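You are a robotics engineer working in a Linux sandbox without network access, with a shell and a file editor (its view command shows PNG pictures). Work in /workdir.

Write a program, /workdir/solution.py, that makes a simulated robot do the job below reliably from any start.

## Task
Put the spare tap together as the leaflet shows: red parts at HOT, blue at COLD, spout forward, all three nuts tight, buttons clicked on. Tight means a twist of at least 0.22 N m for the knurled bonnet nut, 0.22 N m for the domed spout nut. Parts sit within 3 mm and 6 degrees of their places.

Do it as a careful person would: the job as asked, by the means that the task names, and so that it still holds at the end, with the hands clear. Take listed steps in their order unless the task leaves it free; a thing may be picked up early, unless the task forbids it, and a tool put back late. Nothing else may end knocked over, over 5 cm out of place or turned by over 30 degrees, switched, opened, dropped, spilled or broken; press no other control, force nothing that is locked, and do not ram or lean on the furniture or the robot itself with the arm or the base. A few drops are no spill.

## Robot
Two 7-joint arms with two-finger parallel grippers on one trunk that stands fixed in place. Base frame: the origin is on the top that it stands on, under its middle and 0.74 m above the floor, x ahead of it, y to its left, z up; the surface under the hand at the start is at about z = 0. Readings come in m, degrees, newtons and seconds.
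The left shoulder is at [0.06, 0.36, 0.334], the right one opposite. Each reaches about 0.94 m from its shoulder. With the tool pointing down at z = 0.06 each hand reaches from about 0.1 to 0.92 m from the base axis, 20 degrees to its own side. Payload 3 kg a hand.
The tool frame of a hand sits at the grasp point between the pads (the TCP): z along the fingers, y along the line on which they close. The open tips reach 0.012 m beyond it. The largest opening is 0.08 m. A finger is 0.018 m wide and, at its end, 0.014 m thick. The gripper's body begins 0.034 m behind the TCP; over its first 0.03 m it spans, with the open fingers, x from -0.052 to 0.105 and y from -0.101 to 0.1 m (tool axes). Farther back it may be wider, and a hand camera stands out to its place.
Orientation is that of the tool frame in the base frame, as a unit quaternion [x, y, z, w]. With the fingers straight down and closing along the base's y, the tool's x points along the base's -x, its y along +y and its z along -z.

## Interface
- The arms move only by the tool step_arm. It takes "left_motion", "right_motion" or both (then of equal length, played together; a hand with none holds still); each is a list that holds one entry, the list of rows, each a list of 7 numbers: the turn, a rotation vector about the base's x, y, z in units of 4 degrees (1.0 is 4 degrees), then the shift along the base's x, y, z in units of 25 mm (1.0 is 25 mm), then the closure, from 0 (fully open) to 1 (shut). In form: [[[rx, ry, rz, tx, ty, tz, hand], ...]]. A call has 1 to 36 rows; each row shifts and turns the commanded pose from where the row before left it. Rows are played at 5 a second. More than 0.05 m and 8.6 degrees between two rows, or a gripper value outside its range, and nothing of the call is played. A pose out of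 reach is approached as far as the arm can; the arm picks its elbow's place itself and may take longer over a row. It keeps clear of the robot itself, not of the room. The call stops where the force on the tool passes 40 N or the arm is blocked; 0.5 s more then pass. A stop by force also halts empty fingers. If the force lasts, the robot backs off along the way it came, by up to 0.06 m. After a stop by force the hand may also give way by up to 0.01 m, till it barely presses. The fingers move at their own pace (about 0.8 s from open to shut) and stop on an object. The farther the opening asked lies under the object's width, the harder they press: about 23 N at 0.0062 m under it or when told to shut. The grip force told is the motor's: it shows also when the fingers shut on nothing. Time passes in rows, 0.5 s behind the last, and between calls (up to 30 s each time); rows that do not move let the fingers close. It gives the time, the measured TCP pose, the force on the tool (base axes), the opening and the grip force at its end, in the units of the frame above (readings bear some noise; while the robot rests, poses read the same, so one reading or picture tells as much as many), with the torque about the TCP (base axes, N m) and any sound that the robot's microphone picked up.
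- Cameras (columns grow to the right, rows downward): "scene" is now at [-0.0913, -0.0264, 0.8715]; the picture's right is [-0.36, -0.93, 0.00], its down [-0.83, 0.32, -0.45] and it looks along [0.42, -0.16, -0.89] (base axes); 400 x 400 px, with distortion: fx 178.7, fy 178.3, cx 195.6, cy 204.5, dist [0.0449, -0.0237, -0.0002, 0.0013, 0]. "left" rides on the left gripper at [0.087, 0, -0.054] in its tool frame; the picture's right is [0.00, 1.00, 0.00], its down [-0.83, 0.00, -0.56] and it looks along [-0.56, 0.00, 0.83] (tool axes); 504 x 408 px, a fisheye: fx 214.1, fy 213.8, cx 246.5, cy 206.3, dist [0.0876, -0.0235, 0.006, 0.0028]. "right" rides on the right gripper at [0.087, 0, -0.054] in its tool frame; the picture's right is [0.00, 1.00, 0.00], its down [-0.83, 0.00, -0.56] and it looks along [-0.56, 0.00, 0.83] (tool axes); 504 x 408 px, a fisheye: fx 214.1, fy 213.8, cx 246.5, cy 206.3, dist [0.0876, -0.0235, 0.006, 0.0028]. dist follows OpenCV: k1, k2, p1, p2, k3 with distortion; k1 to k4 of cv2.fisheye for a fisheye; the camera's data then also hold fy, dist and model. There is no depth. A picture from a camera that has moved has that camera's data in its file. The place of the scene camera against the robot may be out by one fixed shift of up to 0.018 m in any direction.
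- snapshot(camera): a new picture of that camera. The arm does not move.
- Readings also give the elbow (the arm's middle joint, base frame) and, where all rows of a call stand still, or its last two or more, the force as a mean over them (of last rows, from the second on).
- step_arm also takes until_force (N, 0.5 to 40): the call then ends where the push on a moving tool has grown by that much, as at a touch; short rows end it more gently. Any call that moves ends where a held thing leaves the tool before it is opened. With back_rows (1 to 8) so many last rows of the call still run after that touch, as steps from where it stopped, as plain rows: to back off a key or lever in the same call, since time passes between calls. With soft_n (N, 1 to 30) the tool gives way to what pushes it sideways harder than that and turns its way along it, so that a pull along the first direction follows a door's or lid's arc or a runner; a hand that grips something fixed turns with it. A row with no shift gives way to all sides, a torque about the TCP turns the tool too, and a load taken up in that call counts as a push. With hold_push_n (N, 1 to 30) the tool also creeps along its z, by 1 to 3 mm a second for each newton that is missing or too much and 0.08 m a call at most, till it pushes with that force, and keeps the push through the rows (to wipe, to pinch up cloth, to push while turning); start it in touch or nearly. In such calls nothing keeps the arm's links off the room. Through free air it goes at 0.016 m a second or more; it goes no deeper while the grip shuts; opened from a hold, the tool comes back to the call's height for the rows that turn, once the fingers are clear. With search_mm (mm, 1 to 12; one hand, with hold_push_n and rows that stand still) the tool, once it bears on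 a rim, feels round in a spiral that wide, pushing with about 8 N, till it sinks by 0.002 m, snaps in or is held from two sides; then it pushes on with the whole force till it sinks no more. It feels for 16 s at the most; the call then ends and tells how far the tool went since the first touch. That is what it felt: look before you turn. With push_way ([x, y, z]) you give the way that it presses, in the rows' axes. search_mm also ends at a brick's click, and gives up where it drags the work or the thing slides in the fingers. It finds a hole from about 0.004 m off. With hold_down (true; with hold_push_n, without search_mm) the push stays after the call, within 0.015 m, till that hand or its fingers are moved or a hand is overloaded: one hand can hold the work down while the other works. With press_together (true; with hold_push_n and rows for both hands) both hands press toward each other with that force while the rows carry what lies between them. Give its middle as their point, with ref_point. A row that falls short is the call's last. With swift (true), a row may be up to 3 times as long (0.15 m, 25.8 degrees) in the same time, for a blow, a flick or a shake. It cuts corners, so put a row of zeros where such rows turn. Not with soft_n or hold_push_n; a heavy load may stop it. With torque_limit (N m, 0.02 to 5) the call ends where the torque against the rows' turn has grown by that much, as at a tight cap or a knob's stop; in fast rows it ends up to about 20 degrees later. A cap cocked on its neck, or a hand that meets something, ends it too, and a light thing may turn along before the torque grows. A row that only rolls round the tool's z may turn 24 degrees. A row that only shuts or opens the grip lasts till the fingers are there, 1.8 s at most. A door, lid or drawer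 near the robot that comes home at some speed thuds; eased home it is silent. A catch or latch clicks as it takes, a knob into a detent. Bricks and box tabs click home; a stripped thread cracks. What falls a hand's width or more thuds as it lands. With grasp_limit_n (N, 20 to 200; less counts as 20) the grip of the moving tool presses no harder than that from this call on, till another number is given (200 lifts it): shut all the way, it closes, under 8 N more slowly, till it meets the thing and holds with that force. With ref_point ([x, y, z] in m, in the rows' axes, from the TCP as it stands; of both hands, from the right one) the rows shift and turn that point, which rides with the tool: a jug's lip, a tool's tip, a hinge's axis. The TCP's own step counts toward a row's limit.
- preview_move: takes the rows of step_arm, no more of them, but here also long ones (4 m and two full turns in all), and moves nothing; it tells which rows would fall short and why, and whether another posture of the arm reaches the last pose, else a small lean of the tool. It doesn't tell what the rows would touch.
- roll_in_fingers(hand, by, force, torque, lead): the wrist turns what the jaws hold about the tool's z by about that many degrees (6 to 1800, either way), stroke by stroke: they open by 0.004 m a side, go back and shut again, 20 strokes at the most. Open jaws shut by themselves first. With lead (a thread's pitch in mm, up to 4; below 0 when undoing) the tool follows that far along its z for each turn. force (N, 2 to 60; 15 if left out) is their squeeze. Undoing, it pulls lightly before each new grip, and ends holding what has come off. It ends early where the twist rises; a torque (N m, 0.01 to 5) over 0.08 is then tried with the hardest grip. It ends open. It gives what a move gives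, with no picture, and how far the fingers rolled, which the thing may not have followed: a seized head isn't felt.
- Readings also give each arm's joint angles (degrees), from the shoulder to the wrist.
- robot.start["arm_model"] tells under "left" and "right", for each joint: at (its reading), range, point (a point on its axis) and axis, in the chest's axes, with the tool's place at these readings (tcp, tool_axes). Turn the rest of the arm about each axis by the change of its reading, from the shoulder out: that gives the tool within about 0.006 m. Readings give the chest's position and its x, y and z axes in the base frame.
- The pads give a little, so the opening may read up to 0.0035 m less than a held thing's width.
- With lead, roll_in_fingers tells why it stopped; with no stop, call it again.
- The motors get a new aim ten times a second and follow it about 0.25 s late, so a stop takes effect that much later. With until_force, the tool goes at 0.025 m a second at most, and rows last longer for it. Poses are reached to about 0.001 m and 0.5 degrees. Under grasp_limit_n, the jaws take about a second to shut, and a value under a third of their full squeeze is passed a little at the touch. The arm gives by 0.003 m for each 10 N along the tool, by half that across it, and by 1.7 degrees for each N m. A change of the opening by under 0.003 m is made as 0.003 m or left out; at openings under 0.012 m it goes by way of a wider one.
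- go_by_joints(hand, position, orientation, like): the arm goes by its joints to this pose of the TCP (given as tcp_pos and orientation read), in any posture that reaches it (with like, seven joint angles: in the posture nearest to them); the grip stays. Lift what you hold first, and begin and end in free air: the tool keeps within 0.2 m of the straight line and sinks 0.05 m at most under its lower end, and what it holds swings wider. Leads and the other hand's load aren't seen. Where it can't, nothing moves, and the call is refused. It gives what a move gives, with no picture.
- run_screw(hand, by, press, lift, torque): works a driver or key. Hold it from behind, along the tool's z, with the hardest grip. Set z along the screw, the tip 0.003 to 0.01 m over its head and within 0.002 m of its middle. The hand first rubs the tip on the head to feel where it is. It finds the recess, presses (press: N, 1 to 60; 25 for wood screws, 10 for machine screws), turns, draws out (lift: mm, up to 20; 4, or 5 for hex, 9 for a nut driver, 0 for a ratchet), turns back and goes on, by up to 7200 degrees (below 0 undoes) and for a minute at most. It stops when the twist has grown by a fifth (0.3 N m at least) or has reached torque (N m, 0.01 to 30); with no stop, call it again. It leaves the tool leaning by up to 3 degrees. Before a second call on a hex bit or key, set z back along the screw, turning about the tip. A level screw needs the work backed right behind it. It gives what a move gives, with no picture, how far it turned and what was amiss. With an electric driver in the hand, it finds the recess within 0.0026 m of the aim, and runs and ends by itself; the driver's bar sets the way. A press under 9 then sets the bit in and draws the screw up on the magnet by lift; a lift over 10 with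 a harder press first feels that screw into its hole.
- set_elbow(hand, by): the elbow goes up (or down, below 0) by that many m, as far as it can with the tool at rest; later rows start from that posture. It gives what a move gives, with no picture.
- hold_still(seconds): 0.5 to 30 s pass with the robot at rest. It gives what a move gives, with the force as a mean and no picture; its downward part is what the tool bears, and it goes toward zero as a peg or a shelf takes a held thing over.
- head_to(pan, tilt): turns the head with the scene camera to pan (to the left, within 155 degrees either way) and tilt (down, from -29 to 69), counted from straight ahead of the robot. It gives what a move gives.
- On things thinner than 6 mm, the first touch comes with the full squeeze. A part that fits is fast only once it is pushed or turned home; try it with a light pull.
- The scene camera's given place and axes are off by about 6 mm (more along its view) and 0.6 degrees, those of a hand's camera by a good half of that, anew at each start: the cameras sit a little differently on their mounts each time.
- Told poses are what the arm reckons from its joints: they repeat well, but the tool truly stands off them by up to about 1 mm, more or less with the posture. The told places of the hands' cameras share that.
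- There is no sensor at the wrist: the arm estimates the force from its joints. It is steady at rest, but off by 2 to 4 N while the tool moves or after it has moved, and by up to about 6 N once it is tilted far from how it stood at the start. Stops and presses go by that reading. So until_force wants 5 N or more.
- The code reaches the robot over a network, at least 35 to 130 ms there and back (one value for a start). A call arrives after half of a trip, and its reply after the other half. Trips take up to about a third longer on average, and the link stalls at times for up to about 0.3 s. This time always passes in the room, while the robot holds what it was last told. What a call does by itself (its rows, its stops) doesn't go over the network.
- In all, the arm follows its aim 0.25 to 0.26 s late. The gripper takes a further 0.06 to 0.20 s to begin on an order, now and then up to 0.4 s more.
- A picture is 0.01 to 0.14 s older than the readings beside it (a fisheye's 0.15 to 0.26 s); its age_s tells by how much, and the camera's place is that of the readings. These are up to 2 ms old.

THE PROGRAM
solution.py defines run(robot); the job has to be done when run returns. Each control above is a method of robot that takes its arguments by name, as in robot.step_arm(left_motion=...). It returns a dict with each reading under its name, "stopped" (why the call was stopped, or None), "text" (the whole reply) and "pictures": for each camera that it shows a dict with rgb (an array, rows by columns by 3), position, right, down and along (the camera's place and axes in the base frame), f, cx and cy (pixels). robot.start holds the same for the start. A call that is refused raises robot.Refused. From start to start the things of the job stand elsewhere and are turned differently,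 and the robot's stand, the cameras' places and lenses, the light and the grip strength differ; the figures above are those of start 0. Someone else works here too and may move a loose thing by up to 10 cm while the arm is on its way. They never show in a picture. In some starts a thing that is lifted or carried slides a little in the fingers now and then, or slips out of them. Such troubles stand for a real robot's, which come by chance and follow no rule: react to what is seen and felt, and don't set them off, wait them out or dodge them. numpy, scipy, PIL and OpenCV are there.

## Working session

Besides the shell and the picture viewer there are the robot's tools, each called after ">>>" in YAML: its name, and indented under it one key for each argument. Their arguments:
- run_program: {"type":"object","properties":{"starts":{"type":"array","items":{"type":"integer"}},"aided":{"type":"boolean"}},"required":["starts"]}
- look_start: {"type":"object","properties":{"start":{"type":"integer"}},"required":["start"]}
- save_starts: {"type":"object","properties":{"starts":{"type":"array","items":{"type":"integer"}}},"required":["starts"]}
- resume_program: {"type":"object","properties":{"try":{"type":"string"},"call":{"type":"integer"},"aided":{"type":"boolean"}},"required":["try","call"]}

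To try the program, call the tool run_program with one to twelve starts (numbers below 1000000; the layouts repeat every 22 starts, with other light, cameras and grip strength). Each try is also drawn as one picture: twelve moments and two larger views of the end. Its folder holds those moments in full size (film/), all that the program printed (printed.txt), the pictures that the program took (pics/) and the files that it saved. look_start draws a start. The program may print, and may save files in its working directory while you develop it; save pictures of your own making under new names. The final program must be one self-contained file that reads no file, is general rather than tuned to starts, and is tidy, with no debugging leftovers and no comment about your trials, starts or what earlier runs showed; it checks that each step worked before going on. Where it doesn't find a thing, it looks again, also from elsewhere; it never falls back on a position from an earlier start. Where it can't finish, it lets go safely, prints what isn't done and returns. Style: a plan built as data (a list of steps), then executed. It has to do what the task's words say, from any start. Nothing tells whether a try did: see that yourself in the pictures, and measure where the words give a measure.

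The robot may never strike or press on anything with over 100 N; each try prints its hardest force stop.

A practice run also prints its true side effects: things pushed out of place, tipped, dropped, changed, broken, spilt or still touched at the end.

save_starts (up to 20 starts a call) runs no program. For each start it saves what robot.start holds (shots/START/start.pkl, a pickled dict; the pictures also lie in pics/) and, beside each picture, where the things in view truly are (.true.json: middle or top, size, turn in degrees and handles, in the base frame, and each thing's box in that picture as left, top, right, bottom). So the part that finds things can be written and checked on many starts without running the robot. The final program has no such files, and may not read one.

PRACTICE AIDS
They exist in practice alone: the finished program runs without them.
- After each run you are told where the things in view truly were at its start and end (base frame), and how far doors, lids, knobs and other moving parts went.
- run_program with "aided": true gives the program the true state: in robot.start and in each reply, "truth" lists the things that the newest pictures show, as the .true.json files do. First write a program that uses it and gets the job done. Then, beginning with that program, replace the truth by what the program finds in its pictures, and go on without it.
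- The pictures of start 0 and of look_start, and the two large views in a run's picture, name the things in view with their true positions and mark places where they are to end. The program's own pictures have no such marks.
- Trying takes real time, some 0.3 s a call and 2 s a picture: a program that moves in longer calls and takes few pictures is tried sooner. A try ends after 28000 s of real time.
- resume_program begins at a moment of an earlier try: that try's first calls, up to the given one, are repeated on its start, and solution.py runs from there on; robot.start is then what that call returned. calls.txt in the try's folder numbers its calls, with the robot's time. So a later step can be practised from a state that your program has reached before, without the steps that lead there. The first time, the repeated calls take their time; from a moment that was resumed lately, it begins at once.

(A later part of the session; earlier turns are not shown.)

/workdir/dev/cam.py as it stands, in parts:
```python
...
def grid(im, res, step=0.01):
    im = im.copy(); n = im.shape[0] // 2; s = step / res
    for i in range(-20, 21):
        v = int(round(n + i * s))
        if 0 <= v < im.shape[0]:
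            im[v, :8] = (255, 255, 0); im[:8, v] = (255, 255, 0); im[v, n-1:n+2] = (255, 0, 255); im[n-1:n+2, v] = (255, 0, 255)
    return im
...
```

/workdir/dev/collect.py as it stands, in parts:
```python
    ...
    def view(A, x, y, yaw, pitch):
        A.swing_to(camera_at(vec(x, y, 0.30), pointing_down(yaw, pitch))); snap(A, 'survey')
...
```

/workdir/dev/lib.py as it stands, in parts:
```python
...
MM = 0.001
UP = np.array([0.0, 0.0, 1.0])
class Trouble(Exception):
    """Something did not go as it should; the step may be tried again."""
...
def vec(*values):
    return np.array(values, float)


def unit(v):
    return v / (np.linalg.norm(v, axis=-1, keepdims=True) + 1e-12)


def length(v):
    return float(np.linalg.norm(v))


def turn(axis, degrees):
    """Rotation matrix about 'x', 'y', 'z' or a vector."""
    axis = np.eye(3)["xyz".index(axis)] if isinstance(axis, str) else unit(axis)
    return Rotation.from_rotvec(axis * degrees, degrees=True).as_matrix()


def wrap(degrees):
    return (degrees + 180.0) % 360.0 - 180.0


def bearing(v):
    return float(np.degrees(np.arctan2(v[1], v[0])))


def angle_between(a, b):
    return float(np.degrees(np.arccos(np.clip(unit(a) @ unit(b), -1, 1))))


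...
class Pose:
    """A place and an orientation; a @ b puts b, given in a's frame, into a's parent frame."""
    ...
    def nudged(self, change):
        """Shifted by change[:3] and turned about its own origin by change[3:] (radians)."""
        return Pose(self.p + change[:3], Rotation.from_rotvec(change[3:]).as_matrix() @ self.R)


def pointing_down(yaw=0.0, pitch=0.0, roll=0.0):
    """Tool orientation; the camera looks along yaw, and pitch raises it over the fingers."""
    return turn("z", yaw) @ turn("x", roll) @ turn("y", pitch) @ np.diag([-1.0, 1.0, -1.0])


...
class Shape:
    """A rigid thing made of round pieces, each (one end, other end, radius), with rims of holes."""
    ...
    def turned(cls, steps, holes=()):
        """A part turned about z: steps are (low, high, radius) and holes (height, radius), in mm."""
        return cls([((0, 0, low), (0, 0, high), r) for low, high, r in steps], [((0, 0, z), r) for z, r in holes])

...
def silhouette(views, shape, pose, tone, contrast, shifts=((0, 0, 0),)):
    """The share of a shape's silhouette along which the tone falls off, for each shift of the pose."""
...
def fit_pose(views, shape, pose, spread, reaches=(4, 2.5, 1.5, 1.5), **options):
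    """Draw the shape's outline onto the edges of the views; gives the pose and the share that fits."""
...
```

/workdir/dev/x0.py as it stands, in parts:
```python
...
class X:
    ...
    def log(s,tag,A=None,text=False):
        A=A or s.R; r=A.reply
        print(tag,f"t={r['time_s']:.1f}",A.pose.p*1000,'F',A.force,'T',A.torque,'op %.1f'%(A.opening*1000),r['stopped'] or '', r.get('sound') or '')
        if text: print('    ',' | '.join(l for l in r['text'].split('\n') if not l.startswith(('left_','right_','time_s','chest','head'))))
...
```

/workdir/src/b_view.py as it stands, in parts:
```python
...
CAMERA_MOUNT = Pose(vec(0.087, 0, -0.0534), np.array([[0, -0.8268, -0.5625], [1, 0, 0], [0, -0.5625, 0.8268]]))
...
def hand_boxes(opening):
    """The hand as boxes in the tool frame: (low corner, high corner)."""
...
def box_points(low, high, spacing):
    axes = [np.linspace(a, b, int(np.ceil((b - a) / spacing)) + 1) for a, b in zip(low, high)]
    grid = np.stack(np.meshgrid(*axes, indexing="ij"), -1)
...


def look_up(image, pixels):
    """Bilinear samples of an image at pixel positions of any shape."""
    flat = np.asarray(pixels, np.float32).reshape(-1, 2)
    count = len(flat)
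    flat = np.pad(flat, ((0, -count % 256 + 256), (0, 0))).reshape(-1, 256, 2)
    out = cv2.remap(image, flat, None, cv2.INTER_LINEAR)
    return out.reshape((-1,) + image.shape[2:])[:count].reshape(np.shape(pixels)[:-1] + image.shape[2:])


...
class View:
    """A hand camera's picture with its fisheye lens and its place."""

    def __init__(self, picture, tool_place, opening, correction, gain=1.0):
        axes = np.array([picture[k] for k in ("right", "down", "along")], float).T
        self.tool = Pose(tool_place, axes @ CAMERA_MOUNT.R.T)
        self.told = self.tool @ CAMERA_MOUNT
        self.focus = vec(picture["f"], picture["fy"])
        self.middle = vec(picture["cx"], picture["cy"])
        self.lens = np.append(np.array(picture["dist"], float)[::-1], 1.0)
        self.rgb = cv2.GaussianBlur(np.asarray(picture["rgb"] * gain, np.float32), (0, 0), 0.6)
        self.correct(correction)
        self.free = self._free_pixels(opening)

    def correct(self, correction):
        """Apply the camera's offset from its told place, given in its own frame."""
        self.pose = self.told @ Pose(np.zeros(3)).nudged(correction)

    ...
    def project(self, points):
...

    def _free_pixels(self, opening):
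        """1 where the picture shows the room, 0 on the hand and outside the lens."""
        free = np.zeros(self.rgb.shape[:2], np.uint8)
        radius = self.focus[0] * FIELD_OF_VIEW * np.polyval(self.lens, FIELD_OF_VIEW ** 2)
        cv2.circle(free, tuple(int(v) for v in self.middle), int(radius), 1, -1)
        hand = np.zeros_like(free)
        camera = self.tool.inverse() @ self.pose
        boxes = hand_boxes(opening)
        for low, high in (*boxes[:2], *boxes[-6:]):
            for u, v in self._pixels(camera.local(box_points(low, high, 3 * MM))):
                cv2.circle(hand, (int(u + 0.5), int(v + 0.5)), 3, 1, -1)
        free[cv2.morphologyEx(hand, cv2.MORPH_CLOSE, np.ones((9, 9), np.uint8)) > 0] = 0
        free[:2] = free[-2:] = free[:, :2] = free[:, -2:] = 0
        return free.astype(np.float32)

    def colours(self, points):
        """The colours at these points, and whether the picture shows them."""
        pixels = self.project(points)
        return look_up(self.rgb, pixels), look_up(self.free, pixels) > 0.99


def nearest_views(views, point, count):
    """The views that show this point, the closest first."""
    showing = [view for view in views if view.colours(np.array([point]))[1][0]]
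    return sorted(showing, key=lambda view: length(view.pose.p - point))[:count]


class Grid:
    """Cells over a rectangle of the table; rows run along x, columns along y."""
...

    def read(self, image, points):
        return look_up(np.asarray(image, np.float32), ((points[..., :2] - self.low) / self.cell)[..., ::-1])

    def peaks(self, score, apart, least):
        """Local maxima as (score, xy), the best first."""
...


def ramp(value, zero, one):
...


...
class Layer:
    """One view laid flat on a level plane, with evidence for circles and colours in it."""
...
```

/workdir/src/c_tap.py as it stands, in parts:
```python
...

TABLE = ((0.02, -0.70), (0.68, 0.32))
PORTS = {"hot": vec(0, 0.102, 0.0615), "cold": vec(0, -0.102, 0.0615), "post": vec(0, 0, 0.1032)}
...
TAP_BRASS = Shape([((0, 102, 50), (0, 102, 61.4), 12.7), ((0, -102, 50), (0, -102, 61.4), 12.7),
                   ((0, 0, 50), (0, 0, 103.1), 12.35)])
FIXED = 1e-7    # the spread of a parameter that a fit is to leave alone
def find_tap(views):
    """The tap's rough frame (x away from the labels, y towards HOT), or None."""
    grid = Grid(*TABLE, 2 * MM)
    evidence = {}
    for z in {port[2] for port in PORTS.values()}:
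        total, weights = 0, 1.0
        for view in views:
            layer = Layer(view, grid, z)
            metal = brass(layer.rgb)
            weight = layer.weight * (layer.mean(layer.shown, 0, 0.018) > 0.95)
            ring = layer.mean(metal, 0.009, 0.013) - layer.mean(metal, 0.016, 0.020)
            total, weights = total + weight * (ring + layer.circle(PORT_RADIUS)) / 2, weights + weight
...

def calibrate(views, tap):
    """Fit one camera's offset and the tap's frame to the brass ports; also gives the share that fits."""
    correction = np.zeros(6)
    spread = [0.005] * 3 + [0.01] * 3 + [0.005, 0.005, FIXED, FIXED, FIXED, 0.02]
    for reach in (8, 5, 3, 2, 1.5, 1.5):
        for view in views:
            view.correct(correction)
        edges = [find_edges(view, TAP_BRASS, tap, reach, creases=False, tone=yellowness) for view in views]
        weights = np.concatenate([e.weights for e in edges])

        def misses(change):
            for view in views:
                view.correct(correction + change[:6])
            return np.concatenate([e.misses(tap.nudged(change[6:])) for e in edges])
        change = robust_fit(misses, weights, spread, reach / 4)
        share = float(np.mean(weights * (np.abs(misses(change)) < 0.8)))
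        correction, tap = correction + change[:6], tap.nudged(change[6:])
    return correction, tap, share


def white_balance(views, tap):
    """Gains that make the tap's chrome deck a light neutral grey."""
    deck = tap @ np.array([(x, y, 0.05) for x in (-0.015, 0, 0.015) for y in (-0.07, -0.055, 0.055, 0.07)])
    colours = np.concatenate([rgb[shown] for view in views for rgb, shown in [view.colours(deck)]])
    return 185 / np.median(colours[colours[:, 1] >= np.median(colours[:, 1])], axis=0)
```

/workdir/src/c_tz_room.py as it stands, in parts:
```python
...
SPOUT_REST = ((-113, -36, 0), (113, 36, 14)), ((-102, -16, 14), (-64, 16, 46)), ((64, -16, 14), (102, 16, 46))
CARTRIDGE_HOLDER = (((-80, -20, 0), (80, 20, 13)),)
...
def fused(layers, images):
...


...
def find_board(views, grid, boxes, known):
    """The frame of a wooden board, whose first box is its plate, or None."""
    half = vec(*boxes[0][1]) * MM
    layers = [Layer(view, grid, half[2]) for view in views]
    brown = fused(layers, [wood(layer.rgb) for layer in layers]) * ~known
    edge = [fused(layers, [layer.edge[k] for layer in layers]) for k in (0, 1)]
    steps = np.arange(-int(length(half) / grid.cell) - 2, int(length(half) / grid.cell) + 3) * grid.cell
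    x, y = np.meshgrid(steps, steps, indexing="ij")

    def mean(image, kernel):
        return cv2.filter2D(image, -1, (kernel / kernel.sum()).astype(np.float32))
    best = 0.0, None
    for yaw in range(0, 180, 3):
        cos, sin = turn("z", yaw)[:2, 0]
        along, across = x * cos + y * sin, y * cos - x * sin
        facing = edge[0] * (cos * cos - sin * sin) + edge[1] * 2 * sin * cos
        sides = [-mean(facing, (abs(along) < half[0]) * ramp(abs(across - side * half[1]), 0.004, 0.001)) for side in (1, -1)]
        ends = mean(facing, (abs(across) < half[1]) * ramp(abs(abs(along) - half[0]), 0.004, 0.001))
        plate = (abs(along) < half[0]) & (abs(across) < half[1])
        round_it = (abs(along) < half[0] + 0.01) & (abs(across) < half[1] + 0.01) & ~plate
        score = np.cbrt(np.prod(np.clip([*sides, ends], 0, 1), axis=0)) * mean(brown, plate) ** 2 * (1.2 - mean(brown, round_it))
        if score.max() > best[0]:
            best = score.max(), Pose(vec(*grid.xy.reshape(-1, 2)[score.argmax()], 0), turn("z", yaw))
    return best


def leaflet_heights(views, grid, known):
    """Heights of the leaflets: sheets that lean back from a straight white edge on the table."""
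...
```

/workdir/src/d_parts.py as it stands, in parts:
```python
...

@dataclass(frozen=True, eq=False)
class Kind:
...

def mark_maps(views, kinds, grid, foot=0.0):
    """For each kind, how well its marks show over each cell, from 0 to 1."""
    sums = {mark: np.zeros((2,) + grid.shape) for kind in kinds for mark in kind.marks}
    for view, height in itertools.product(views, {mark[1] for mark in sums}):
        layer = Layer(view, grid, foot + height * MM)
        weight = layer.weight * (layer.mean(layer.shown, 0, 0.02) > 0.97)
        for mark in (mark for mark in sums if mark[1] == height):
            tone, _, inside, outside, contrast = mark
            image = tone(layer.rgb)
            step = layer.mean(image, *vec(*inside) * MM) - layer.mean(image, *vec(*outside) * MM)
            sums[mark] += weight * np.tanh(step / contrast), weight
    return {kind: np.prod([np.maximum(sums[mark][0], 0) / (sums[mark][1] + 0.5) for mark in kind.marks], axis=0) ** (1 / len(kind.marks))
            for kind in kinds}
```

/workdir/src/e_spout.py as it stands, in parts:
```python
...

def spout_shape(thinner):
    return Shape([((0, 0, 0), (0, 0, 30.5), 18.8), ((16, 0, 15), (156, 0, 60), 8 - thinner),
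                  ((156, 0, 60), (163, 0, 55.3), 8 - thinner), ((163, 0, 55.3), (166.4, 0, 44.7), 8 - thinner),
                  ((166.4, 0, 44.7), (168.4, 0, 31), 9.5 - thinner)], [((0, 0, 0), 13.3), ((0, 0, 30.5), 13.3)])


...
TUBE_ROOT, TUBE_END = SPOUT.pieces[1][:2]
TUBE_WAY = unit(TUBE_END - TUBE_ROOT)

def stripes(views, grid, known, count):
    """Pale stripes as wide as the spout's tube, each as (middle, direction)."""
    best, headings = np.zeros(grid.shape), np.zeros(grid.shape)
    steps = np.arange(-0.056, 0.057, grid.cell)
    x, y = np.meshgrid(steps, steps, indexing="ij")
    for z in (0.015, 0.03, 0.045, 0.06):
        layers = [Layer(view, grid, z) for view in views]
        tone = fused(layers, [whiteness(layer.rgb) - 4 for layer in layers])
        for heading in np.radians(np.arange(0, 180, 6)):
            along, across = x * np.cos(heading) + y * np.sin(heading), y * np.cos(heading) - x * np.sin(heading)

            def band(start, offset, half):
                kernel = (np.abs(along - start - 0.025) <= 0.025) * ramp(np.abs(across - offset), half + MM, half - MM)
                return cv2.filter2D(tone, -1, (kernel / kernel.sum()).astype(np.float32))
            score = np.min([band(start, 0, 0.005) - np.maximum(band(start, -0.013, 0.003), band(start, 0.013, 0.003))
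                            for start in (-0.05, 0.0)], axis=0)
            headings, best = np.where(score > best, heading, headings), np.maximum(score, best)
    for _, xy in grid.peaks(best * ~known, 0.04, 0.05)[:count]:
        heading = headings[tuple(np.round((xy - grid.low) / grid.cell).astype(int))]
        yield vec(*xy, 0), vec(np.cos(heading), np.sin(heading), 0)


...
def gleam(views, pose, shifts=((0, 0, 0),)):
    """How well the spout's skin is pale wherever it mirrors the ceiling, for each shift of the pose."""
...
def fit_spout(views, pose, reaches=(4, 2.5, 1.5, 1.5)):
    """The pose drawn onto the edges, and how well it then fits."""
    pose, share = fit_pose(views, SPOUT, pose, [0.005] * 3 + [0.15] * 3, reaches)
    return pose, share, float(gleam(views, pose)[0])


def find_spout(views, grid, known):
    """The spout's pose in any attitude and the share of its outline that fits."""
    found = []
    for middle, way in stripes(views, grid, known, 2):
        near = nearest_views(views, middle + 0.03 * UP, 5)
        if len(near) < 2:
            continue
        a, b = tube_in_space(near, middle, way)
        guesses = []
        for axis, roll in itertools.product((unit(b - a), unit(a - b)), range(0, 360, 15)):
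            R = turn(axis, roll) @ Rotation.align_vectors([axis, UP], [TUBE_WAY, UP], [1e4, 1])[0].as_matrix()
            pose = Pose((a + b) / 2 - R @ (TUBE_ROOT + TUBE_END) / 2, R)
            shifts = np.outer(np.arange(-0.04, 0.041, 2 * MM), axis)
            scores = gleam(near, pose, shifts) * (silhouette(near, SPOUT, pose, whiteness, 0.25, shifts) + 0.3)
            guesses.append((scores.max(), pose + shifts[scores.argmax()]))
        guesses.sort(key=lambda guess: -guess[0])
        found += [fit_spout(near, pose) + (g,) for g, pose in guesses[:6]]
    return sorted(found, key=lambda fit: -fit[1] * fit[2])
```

```bash
cd /workdir && python3 - <<'E'
p='src/b_view.py'; s=open(p).read()
s=s.replace("def __init__(self, picture, tool_place, opening, correction, gain=1.0):","def __init__(self, picture, tool_place, opening, correction, gain):")
s=s.replace('''        self.rgb = cv2.GaussianBlur(np.asarray(picture["rgb"] * gain, np.float32), (0, 0), 0.6)
        self.correct(correction)
''','''        self.raw = cv2.GaussianBlur(np.asarray(picture["rgb"], np.float32), (0, 0), 0.6)
        self.balance(gain)
        self.correct(correction)
''')
s=s.replace('''    def correct(self, correction):''','''    def balance(self, gain):
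        self.rgb = self.raw * np.asarray(gain, np.float32)

    def correct(self, correction):''')
a=s.index("        hand = np.zeros_like(free)"); b=s.index("    def colours(self, points):")
s=s[:a]+'''        free[:2] = free[-2:] = free[:, :2] = free[:, -2:] = 0
        self.free = free.astype(np.float32)
        boxes = hand_boxes(opening)
        self.blank(self.tool @ np.concatenate([box_points(*box, 3 * MM) for box in (*boxes[:2], *boxes[-6:])]))

    def blank(self, points):
        """Ignore what lies behind these points."""
        cover = np.zeros(self.free.shape, np.uint8)
        u, v = np.rint(self.project(points)).astype(int).T
        inside = (u >= 0) & (u < cover.shape[1]) & (v >= 0) & (v < cover.shape[0])
        cover[v[inside], u[inside]] = 1
        self.free[cv2.erode(cv2.dilate(cover, disc(8)), disc(5)) > 0] = 0

'''+s[b:]
s=s.replace("        self.free = self._free_pixels(opening)\n","        self._find_free_pixels(opening)\n").replace('''    def _free_pixels(self, opening):
        """1 where the picture shows the room, 0 on the hand and outside the lens."""''','''    def _find_free_pixels(self, opening):
        """Free is 1 where the picture shows the room, 0 on the hand and outside the lens."""''')
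s=s.replace('''def look_up(image, pixels):''','''def disc(radius):
    return cv2.getStructuringElement(cv2.MORPH_ELLIPSE, (2 * radius + 1,) * 2)


def look_up(image, pixels):''')
s=s.replace('''    def read(self, image, points):''','''    def cells(self, points):
        """Indices of the cells under these points; the nearest cell for a point outside."""
        index = np.rint((points[..., :2] - self.low) / self.cell).astype(int)
        return index[..., 0].clip(0, self.shape[0] - 1), index[..., 1].clip(0, self.shape[1] - 1)

    def read(self, image, points):''')
open(p,'w').write(s)
p='src/e_spout.py'; s=open(p).read()
s=s.replace("headings[tuple(np.round((xy - grid.low) / grid.cell).astype(int))]","headings[grid.cells(xy)]")
s=s.replace("    return pose, share, float(gleam(views, pose)[0])","    return Sighting(None, pose, share * float(gleam(views, pose)[0]))")
s=s.replace('''[fit_spout(near, pose) + (g,) for g, pose in guesses[:6]]
    return sorted(found, key=lambda fit: -fit[1] * fit[2])''','''[fit_spout(near, pose) for _, pose in guesses[:5]]
    return max((seen for seen in found if seen.score > 0.2), key=lambda seen: seen.score, default=None)''')
s=s.replace('''"""The spout's pose in any attitude and the share of its outline that fits."""''','''"""A sighting of the spout in any attitude, or None."""''')
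open(p,'w').write(s)
p='src/c_tz_room.py'; s=open(p).read()
s=s.replace("    best = 0.0, None\n","    best = 0.15, None\n").replace("turn(\"z\", yaw))\n    return best\n","turn(\"z\", yaw))\n    return best[1]\n")
s+='''

def clutter(views, grid):
    """From 0 to 1, how much each cell differs from the bare surface round it."""
    layers = [Layer(view, grid, 0.006) for view in views]
    picture = np.dstack([fused(layers, [layer.rgb[..., k] for layer in layers]) for k in range(3)]).clip(0, 255)
    change = np.log(picture + 20) - np.log(cv2.medianBlur(picture.astype(np.uint8), 41) + 20.0)
    return ramp(np.abs(change).mean(-1) + np.ptp(change, axis=-1), 0.3, 0.5)
'''
open(p,'w').write(s)
p='src/c_tap.py'; s=open(p).read()
s=s.replace("TABLE = ((0.02, -0.70), (0.68, 0.32))","TABLE = Grid((-0.04, -0.78), (0.76, 0.38), 2 * MM)")
s=s.replace("    grid = Grid(*TABLE, 2 * MM)\n","    grid = TABLE\n")
s=s.replace("def calibrate(views, tap):","def calibrate(views, tap, doubt):").replace("[0.005, 0.005, FIXED, FIXED, FIXED, 0.02]","[doubt, doubt, FIXED, FIXED, FIXED, 4 * doubt]")
s=s.replace("for rgb, shown in [view.colours(deck)]])","for rgb, shown in [view.colours(deck)]])")
open(p,'w').write(s)

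p='src/d_parts.py'; s=open(p).read()
a=s.index("@dataclass(frozen"); b=s.index("def mark_maps")
s=s[:a]+'''@dataclass(frozen=True)
class Look:
    """What stands out of a part in a picture: a face, by its tone and that much contrast, and marks.

    A mark is (tone, height, band of radii, band to compare it with, contrast between the two), in mm.
    """
    face: Shape
    tone: object
    contrast: float
    marks: tuple


@dataclass(frozen=True)
class Grip:
    """The fingertips' height over the part's foot, the width there, the squeeze and the most lean."""
    height: float
    width: float
    squeeze: float = 200.0
    lean: float = 30.0


@dataclass(frozen=True, eq=False)
class Kind:
    name: str
    shape: Shape
    grip: Grip
    look: Look

    @property
    def height(self):
        return self.shape.skin[:, 2].max()

    @property
    def radius(self):
        return max(radius for _, _, radius in self.shape.pieces)


@dataclass(eq=False)
class Sighting:
    kind: Kind
    pose: Pose
    score: float


def cartridge(name, colour):
    shape = Shape.turned([(0, 14, 8.5), (14, 16.5, 12.1), (16.5, 58.6, 4.4)])
    marks = (colour, 15, (0, 11), (18, 22), 0.6), (colour, 55, (0, 3), (18, 22), 0.5)
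    return Kind(name, shape, Grip(0.042, 0.009), Look(shape, colour, 0.4, marks))


def button(name, colour):
    shape = Shape.turned([(0, 9.2, 8.6)])
    return Kind(name, shape, Grip(0.002, 0.018), Look(shape, colour, 0.4, ((colour, 7, (0, 7), (11, 14), 0.6),)))


SEAT = Kind("rubber seat", Shape.turned([(0, 11, 8.7)], [(11, 3.8)]), Grip(0.006, 0.0175, squeeze=20),
            Look(Shape.turned([(0, 11, 8.7)]), darkness, 0.25, ((darkness, 8, (3, 8), (11, 15), 0.45),)))
RED_CARTRIDGE, BLUE_CARTRIDGE = cartridge("red cartridge", red), cartridge("blue cartridge", blue)
BONNET_NUT = Kind("bonnet nut", Shape.turned([(0, 15, 16.8)], [(15, 6.7)]), Grip(0.009, 0.035, lean=0),
                  Look(Shape.turned([(14.5, 15, 16.8)], [(15, 6.7)]), whiteness, 0.3,
                       ((whiteness, 15, (9, 15), (20, 24), 0.45), (whiteness, 15, (8, 11), (0, 4), 0.7))))
KNOB = Kind("knob", Shape.turned([(0, 5, 20.4), (5, 29.4, 22.4)], [(31.9, 4.4)]), Grip(0.014, 0.046),
            Look(Shape.turned([(4, 30, 21.5)], [(31.9, 4.4)]), whiteness, 0.07,
                 ((whiteness, 28, (7, 17), (28, 33), 0.15), (whiteness, 32, (6, 12), (0, 2.5), 0.4))))
RED_BUTTON, BLUE_BUTTON = button("red button", red), button("blue button", blue)
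DIVERTER = Kind("diverter", Shape.turned([(0, 21, 7.3), (21, 33, 3.9)]), Grip(0.025, 0.008),
                Look(Shape.turned([(16, 21, 7.3)]), brass, 0.1,
                     ((brass, 19, (3, 7), (12, 16), 0.2), (whiteness, 33, (0, 3), (6, 9), 0.4))))
RING = Kind("bearing ring", Shape.turned([(0, 7, 18.9)], [(0, 13.4), (7, 13.4)]), Grip(0.001, 0.038),
            Look(Shape.turned([(5, 7, 18.9)], [(5, 13.4), (7, 13.4)]), whiteness, 0.3,
                 ((whiteness, 7, (14.5, 18), (21, 25), 0.45), (whiteness, 7, (14.5, 18), (7, 11), 0.45))))
DOMED_NUT = Kind("domed nut", Shape.turned([(0, 19.5, 19), (19.5, 22.7, 17.2)]), Grip(0.004, 0.038, lean=0),
                 Look(Shape.turned([(22, 22.7, 17.2)]), whiteness, 0.3,
                      ((whiteness, 22, (0, 6), (22, 26), 0.45), (whiteness, 22, (11, 16), (20, 24), 0.45))))
KINDS = (SEAT, RED_CARTRIDGE, BLUE_CARTRIDGE, BONNET_NUT, KNOB, RED_BUTTON, BLUE_BUTTON, DIVERTER, RING, DOMED_NUT)
ON_A_LEVEL = [0.003, 0.003] + [FIXED] * 4


'''+s[b:]
s=s.replace("kind.marks","kind.look.marks")
s+='''

def stands_out(views, kind, pose):
    return float(silhouette(views, kind.look.face, pose, kind.look.tone, kind.look.contrast)[0])


def overlap(one, other):
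    return length((one.pose.p - other.pose.p)[:2]) < 0.8 * (one.kind.radius + other.kind.radius)


def sight_parts(views, grid, known):
    """The small parts that stand on the table, outside the known cells; the best seen first."""
    found = []
    for kind, marks in mark_maps(views, KINDS, grid).items():
        for score, xy in grid.peaks(marks * ~known, 0.012, 0.4)[:8]:
            near = nearest_views(views, vec(*xy, 0), 4)
            if near:
                pose, _ = fit_pose(near, kind.shape, Pose(vec(*xy, 0)), ON_A_LEVEL, (3, 2, 1.5))
                found.append(Sighting(kind, pose, score * stands_out(near, kind, pose)))
    kept = []
    for seen in sorted(found, key=lambda seen: -seen.score):
        if seen.score > 0.3 and not any(overlap(seen, other) for other in kept):
            kept.append(seen)
    return kept
'''
open(p,'w').write(s)
E
cat > src/g_arm.py <<'E'
# ---------------------------------------------------------------- arms

FULL_OPENING = 0.08
WRIST_BACK, WRIST_ASIDE = 0.207, 0.088      # the wrist's centre from the TCP
WRIST_REACH = (0.226, 0.700)                # of the wrist's centre from the shoulder
TWIST_RANGE = 150.0                         # either side of the middle


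def straight(start, goal, stride=0.03, swing=7.5):
    """Poses on the straight way to the goal, a row apart."""
    spin = Rotation.from_matrix(goal.R @ start.R.T).as_rotvec()
    count = max(1, int(np.ceil(max(length(goal.p - start.p) / stride, np.degrees(length(spin)) / swing))))
    return [start.nudged(np.concatenate([goal.p - start.p, spin]) * k / count) for k in range(1, count + 1)]


def camera_at(place, orientation):
    """The tool's pose that puts its camera at this place."""
    return Pose(place - orientation @ CAMERA_MOUNT.p, orientation)


class Arm:
    """One arm: its readings, its reach, its moves and its camera."""

    def __init__(self, robot, side):
        self.robot, self.side = robot, side
        self.sign = 1 if side == "left" else -1
        self.shoulder = np.array(robot.start["chest position"]) + robot.start["arm_model"][side]["point"][0]
        self.twist_middle = -45.0 * self.sign
        self.parking = self.from_polar((55 * self.sign, 0.42, 0.36, 0, 0, 0))
        self.correction, self.gain = np.zeros(6), np.ones(3)
        self.closure = 0.0
        self.held = None        # a sighting in the tool's frame
        self.heard = ""
        self._read(robot.start)

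    def _read(self, reply):
        def value(name):
            return np.array(reply[f"{self.side}_{name}"], float)
        self.pose = Pose(value("tcp_pos"), Rotation.from_quat(value("orientation")).as_matrix())
        self.force, self.opening = value("wrist_force"), float(value("opening"))
        self.heard += "".join(line for line in reply.get("text", "").splitlines() if line.startswith("heard"))
        return reply.get("stopped")

    # Poses about the shoulder: azimuth, radius, height, lean (two numbers) and twist.

    def polar(self, pose):
        offset = pose.p - self.shoulder
        azimuth = bearing(offset)
        local = turn("z", -azimuth) @ pose.R @ pointing_down()
        lean = unit(np.cross(UP, local[:, 2])) * angle_between(UP, local[:, 2])
        twist = bearing((Rotation.from_rotvec(-lean, degrees=True).as_matrix() @ local)[:, 0])
        twist = self.twist_middle + wrap(twist - self.twist_middle)
        return vec(azimuth, length(offset[:2]), pose.p[2], lean[0], lean[1], twist)

    def from_polar(self, polar):
        azimuth, radius, height, lean_x, lean_y, twist = polar
        place = self.shoulder * (1, 1, 0) + turn("z", azimuth) @ vec(radius, 0, height)
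        lean = Rotation.from_rotvec([lean_x, lean_y, 0], degrees=True).as_matrix()
        return Pose(place, turn("z", azimuth) @ lean @ pointing_down(twist))

    def twist(self, pose):
        """The wrist's twist from the middle of its range."""
        return self.polar(pose)[5] - self.twist_middle

    def wrist(self, pose):
        """Where the wrist's centre is when the tool has this pose."""
        along = pose.R[:, 2]
        flange = pose.p - WRIST_BACK * along
        outward = unit((flange - self.shoulder) * (1, 1, 0))
        return flange - WRIST_ASIDE * unit(np.cross(along, np.cross(UP, outward)))

    def spare_reach(self, pose):
        span = length(self.wrist(pose) - self.shoulder)
        return min(span - WRIST_REACH[0], WRIST_REACH[1] - span)

    def reaches(self, pose):
        return self.spare_reach(pose) > 0 and abs(self.twist(pose)) < TWIST_RANGE

    def within_reach(self, pose):
        """The pose, moved toward or away from the shoulder as far as the reach needs."""
        outward = unit((pose.p - self.shoulder) * (1, 1, 0))
        shifts = sorted(np.arange(-0.3, 0.3, 0.01), key=abs)
        return next((pose + outward * s for s in shifts if self.spare_reach(pose + outward * s) > 0.004), pose)

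    def arc(self, start, goal):
        """A way round the shoulder that keeps the wrist's twist within its range."""
        a, b = self.polar(start), self.polar(goal)
        change = b - a
        shift = np.hypot(np.radians(change[0]) * max(a[1], b[1]), length(change[1:3]))
        lean = np.radians(length(a[3:5]) + length(b[3:5]))
        swing = abs(change[0] + change[5]) + length(change[3:5]) + abs(change[0]) * lean
        count = max(1, int(np.ceil(max(shift / 0.04, swing / 7.8))))
        return [self.from_polar(a + change * k / count) for k in range(1, count + 1)]

    # Moves

    def _motion(self, poses):
        rows, last = [], self.pose
        for pose in poses:
            spin = Rotation.from_matrix(pose.R @ last.R.T).as_rotvec(degrees=True)
            rows.append([*map(float, spin / 4), *map(float, (pose.p - last.p) / 0.025), self.closure])
            last = pose
        return {f"{self.side}_motion": [rows]}

    def can_follow(self, poses):
        samples = poses[::-1][::len(poses) // 30 + 1][::-1]
        return "would fall short" not in self.robot.preview_move(**self._motion(samples))["text"]

    def play(self, poses, **options):
        """Lead the tool through these poses; gives the reason if the move was stopped."""
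        for first in range(0, len(poses), 36):
            rows = poses[first:first + 36]
            if first and length(rows[0].p - self.pose.p) > 0.048:
                return "it fell short of its way"
            stopped = self._read(self.robot.step_arm(**self._motion(rows), **options))
            if stopped:
                return stopped
        return None

    def follow(self, poses):
        stopped = self.play(list(poses) + [poses[-1]])
        if stopped:
            raise Trouble(f"the {self.side} arm was stopped: {stopped}")
        if length(self.pose.p - poses[-1].p) > 0.012:
            raise Trouble(f"the {self.side} arm fell short of its aim")

    def move(self, goal, stride=0.03):
        self.follow(straight(self.pose, goal, stride))

    def settle(self, goal):
        """Move, and take up what the arm then still misses."""
        self.move(goal, 0.012)
        if length(self.pose.p - goal.p) > 0.3 * MM:
            self.move(goal)

    def feel(self, goal, force, stride):
        """Move slowly until something resists with this force; tells whether it did."""
        return self.play(straight(self.pose, goal, stride), until_force=force) is not None

    def set_opening(self, opening, **options):
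        self.closure = float(np.clip(1 - opening / FULL_OPENING, 0, 1))
        self.play([self.pose], **options)

    def grips(self, grip):
        """Whether the jaws are shut on something of this width."""
        return self.closure == 1 and max(grip.width - 0.0055, 0.004) < self.opening < grip.width + 0.002

    def look(self):
        self.play([self.pose])
        picture = self.robot.snapshot(camera=self.side)["pictures"][self.side]
        return View(picture, self.pose.p, self.opening, self.correction, self.gain)


E
cat > src/h_bench.py <<'E'
# ---------------------------------------------------------------- what is where

TAP_BODY = ((-47, -136, 0), (47, 136, 30)), ((-31, -130, 0), (31, 130, 50)), ((-12, -160, 0), (12, 160, 8))
ROBOT_POST = ((-120, -33, 0), (83, 33, 110)), ((-40, -40, 0), (26, 40, 900)), ((-40, -56, 0), (40, 56, 50))
ARM_FLANGE = (((-100, -98, 0), (25, 98, 22)),)
ARM_BASE = Shape.turned([(0, 140, 76), (140, 420, 64)])
MARGINS = (0.002, 0.005, 0.010)
HAND_BODY = np.concatenate([box_points(*box, 8 * MM) for box in hand_boxes(0)[:-6]])
WRIST = 0.062 * unit(box_points((-1, -1, -1), (1, 1, 1), 0.25))


def block_tops(frame, boxes):
    return frame @ np.concatenate([box_points(vec(*low[:2], high[2]) * MM, vec(*high) * MM, 1.4 * MM)
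                                   for low, high in boxes])


def stamped(heights, *clouds):
    heights = heights.astype(np.float32)
    for points in clouds:
        np.maximum.at(heights, TABLE.cells(points), points[:, 2])
    return heights


def finger_points(opening):
    return np.concatenate([box_points(*box, 4 * MM) for box in hand_boxes(opening)[-6:]])


class Relief:
    """A height map of what the hands have to keep clear of."""

    def __init__(self, heights):
        self.grown = {}
        for margin in MARGINS:
            grown = cv2.dilate(heights, disc(round(margin / TABLE.cell)))
            self.grown[margin] = np.where(grown > 0, grown + margin, -MM)

    def room(self, points):
        """The widest of the margins by which these points stay clear, or 0."""
        cells = TABLE.cells(points)
        return max((margin for margin, grown in self.grown.items() if (points[:, 2] > grown[cells]).all()), default=0.0)

    def body_room(self, arm, pose):
        points = np.concatenate([pose @ HAND_BODY, arm.wrist(pose) + WRIST])
        return self.room(points) if points[:, 2].min() > 0.005 else 0.0


class Bench:
    """What is known about the table: the fixed things, the loose parts and what is on the tap."""

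    def __init__(self, tap, arms, views):
        self.tap = tap
        self.loose, self.fitted = [], []
        bases = [Pose(arm.shoulder * (1, 1, 0)) for arm in arms]
        self.fixtures = stamped(np.zeros(TABLE.shape), block_tops(tap, TAP_BODY), block_tops(Pose(np.zeros(3)), ROBOT_POST),
                                *(block_tops(base, ARM_FLANGE) for base in bases), *(base @ ARM_BASE.skin for base in bases))
        self.fixtures = np.maximum(self.fixtures, leaflet_heights(views, TABLE, TABLE.xy[..., 0] < tap.p[0] + 0.045))
        self.clutter = np.zeros(TABLE.shape)

    def take_stock(self, views):
        """Find the boards, the spout and the small parts."""
        for boxes in (CARTRIDGE_HOLDER, SPOUT_REST):
            frame = find_board(views, TABLE, boxes, self.covered(TABLE))
            if frame:
                self.fixtures = stamped(self.fixtures, block_tops(frame, boxes))
        self.clutter = clutter(views, TABLE)
        self.note_spout(views, TABLE)
        self.note_parts(views, TABLE)

    def covered(self, grid, over=0.0, *more):
        """The cells of a grid on which something higher than that stands."""
        heights = cv2.dilate(stamped(self.fixtures, *more), disc(2))
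        return heights[TABLE.cells(grid.xy)] > over

    def sightings(self, kind):
        return sorted((seen for seen in self.loose if seen.kind is kind), key=lambda seen: -seen.score)

    def note_spout(self, views, grid):
        seen = find_spout(views, grid, self.covered(grid, 0.048))
        if seen:
            self.loose = [other for other in self.loose if other.kind is not SPOUT] + [seen]
        return seen

    def note_parts(self, views, grid):
        """Add what these views show to what is known; gives what they show."""
        spout = [seen.pose @ SPOUT.shape.skin for seen in self.sightings(SPOUT)]
        found = sight_parts(views, grid, self.covered(grid, 0.0, *spout))
        for seen in found:
            rivals = [other for other in self.loose if other.kind is not SPOUT and overlap(seen, other)]
            if all(seen.score > other.score for other in rivals):
                self.loose = [other for other in self.loose if other not in rivals] + [seen]
        return found

    def forget(self, seen):
        self.loose = [other for other in self.loose if other is not seen]

    def relief(self, without=(), bare_port=None):
        """Everything but these sightings, and but what stands on one of the tap's ports."""
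        clouds = [seen.pose @ seen.kind.shape.skin for seen in self.loose if seen not in without]
        for points in (self.tap @ TAP_BRASS.skin, *(seen.pose @ seen.kind.shape.skin for seen in self.fitted)):
            if bare_port:
                points = points[np.linalg.norm((points - self.tap @ PORTS[bare_port])[:, :2], axis=1) > 0.026]
            clouds.append(points)
        return Relief(stamped(self.fixtures, *clouds))


E
python3 - <<'E'
p='/workdir/src/e_spout.py'; s=open(p).read()
a=s.index("def spout_shape"); b=s.index("TUBE_WAY =")
s=s[:a]+'''SPOUT_SHAPE = Shape([((0, 0, 0), (0, 0, 30.5), 18.8), ((16, 0, 15), (156, 0, 60), 8), ((156, 0, 60), (163, 0, 55.3), 8),
                     ((163, 0, 55.3), (166.4, 0, 44.7), 8), ((166.4, 0, 44.7), (168.4, 0, 31), 9.5)],
                    [((0, 0, 0), 13.3), ((0, 0, 30.5), 13.3)])
SPOUT = Kind("spout", SPOUT_SHAPE, Grip(0.0, 0.016), None)
TUBE_ROOT, TUBE_END = SPOUT_SHAPE.pieces[1][:2]
'''+s[b:].replace("SPOUT.","SPOUT_SHAPE.").replace("SPOUT,","SPOUT_SHAPE,").replace("Sighting(None","Sighting(SPOUT")
open(p,'w').write(s)
E
```

```text
(no output)
```

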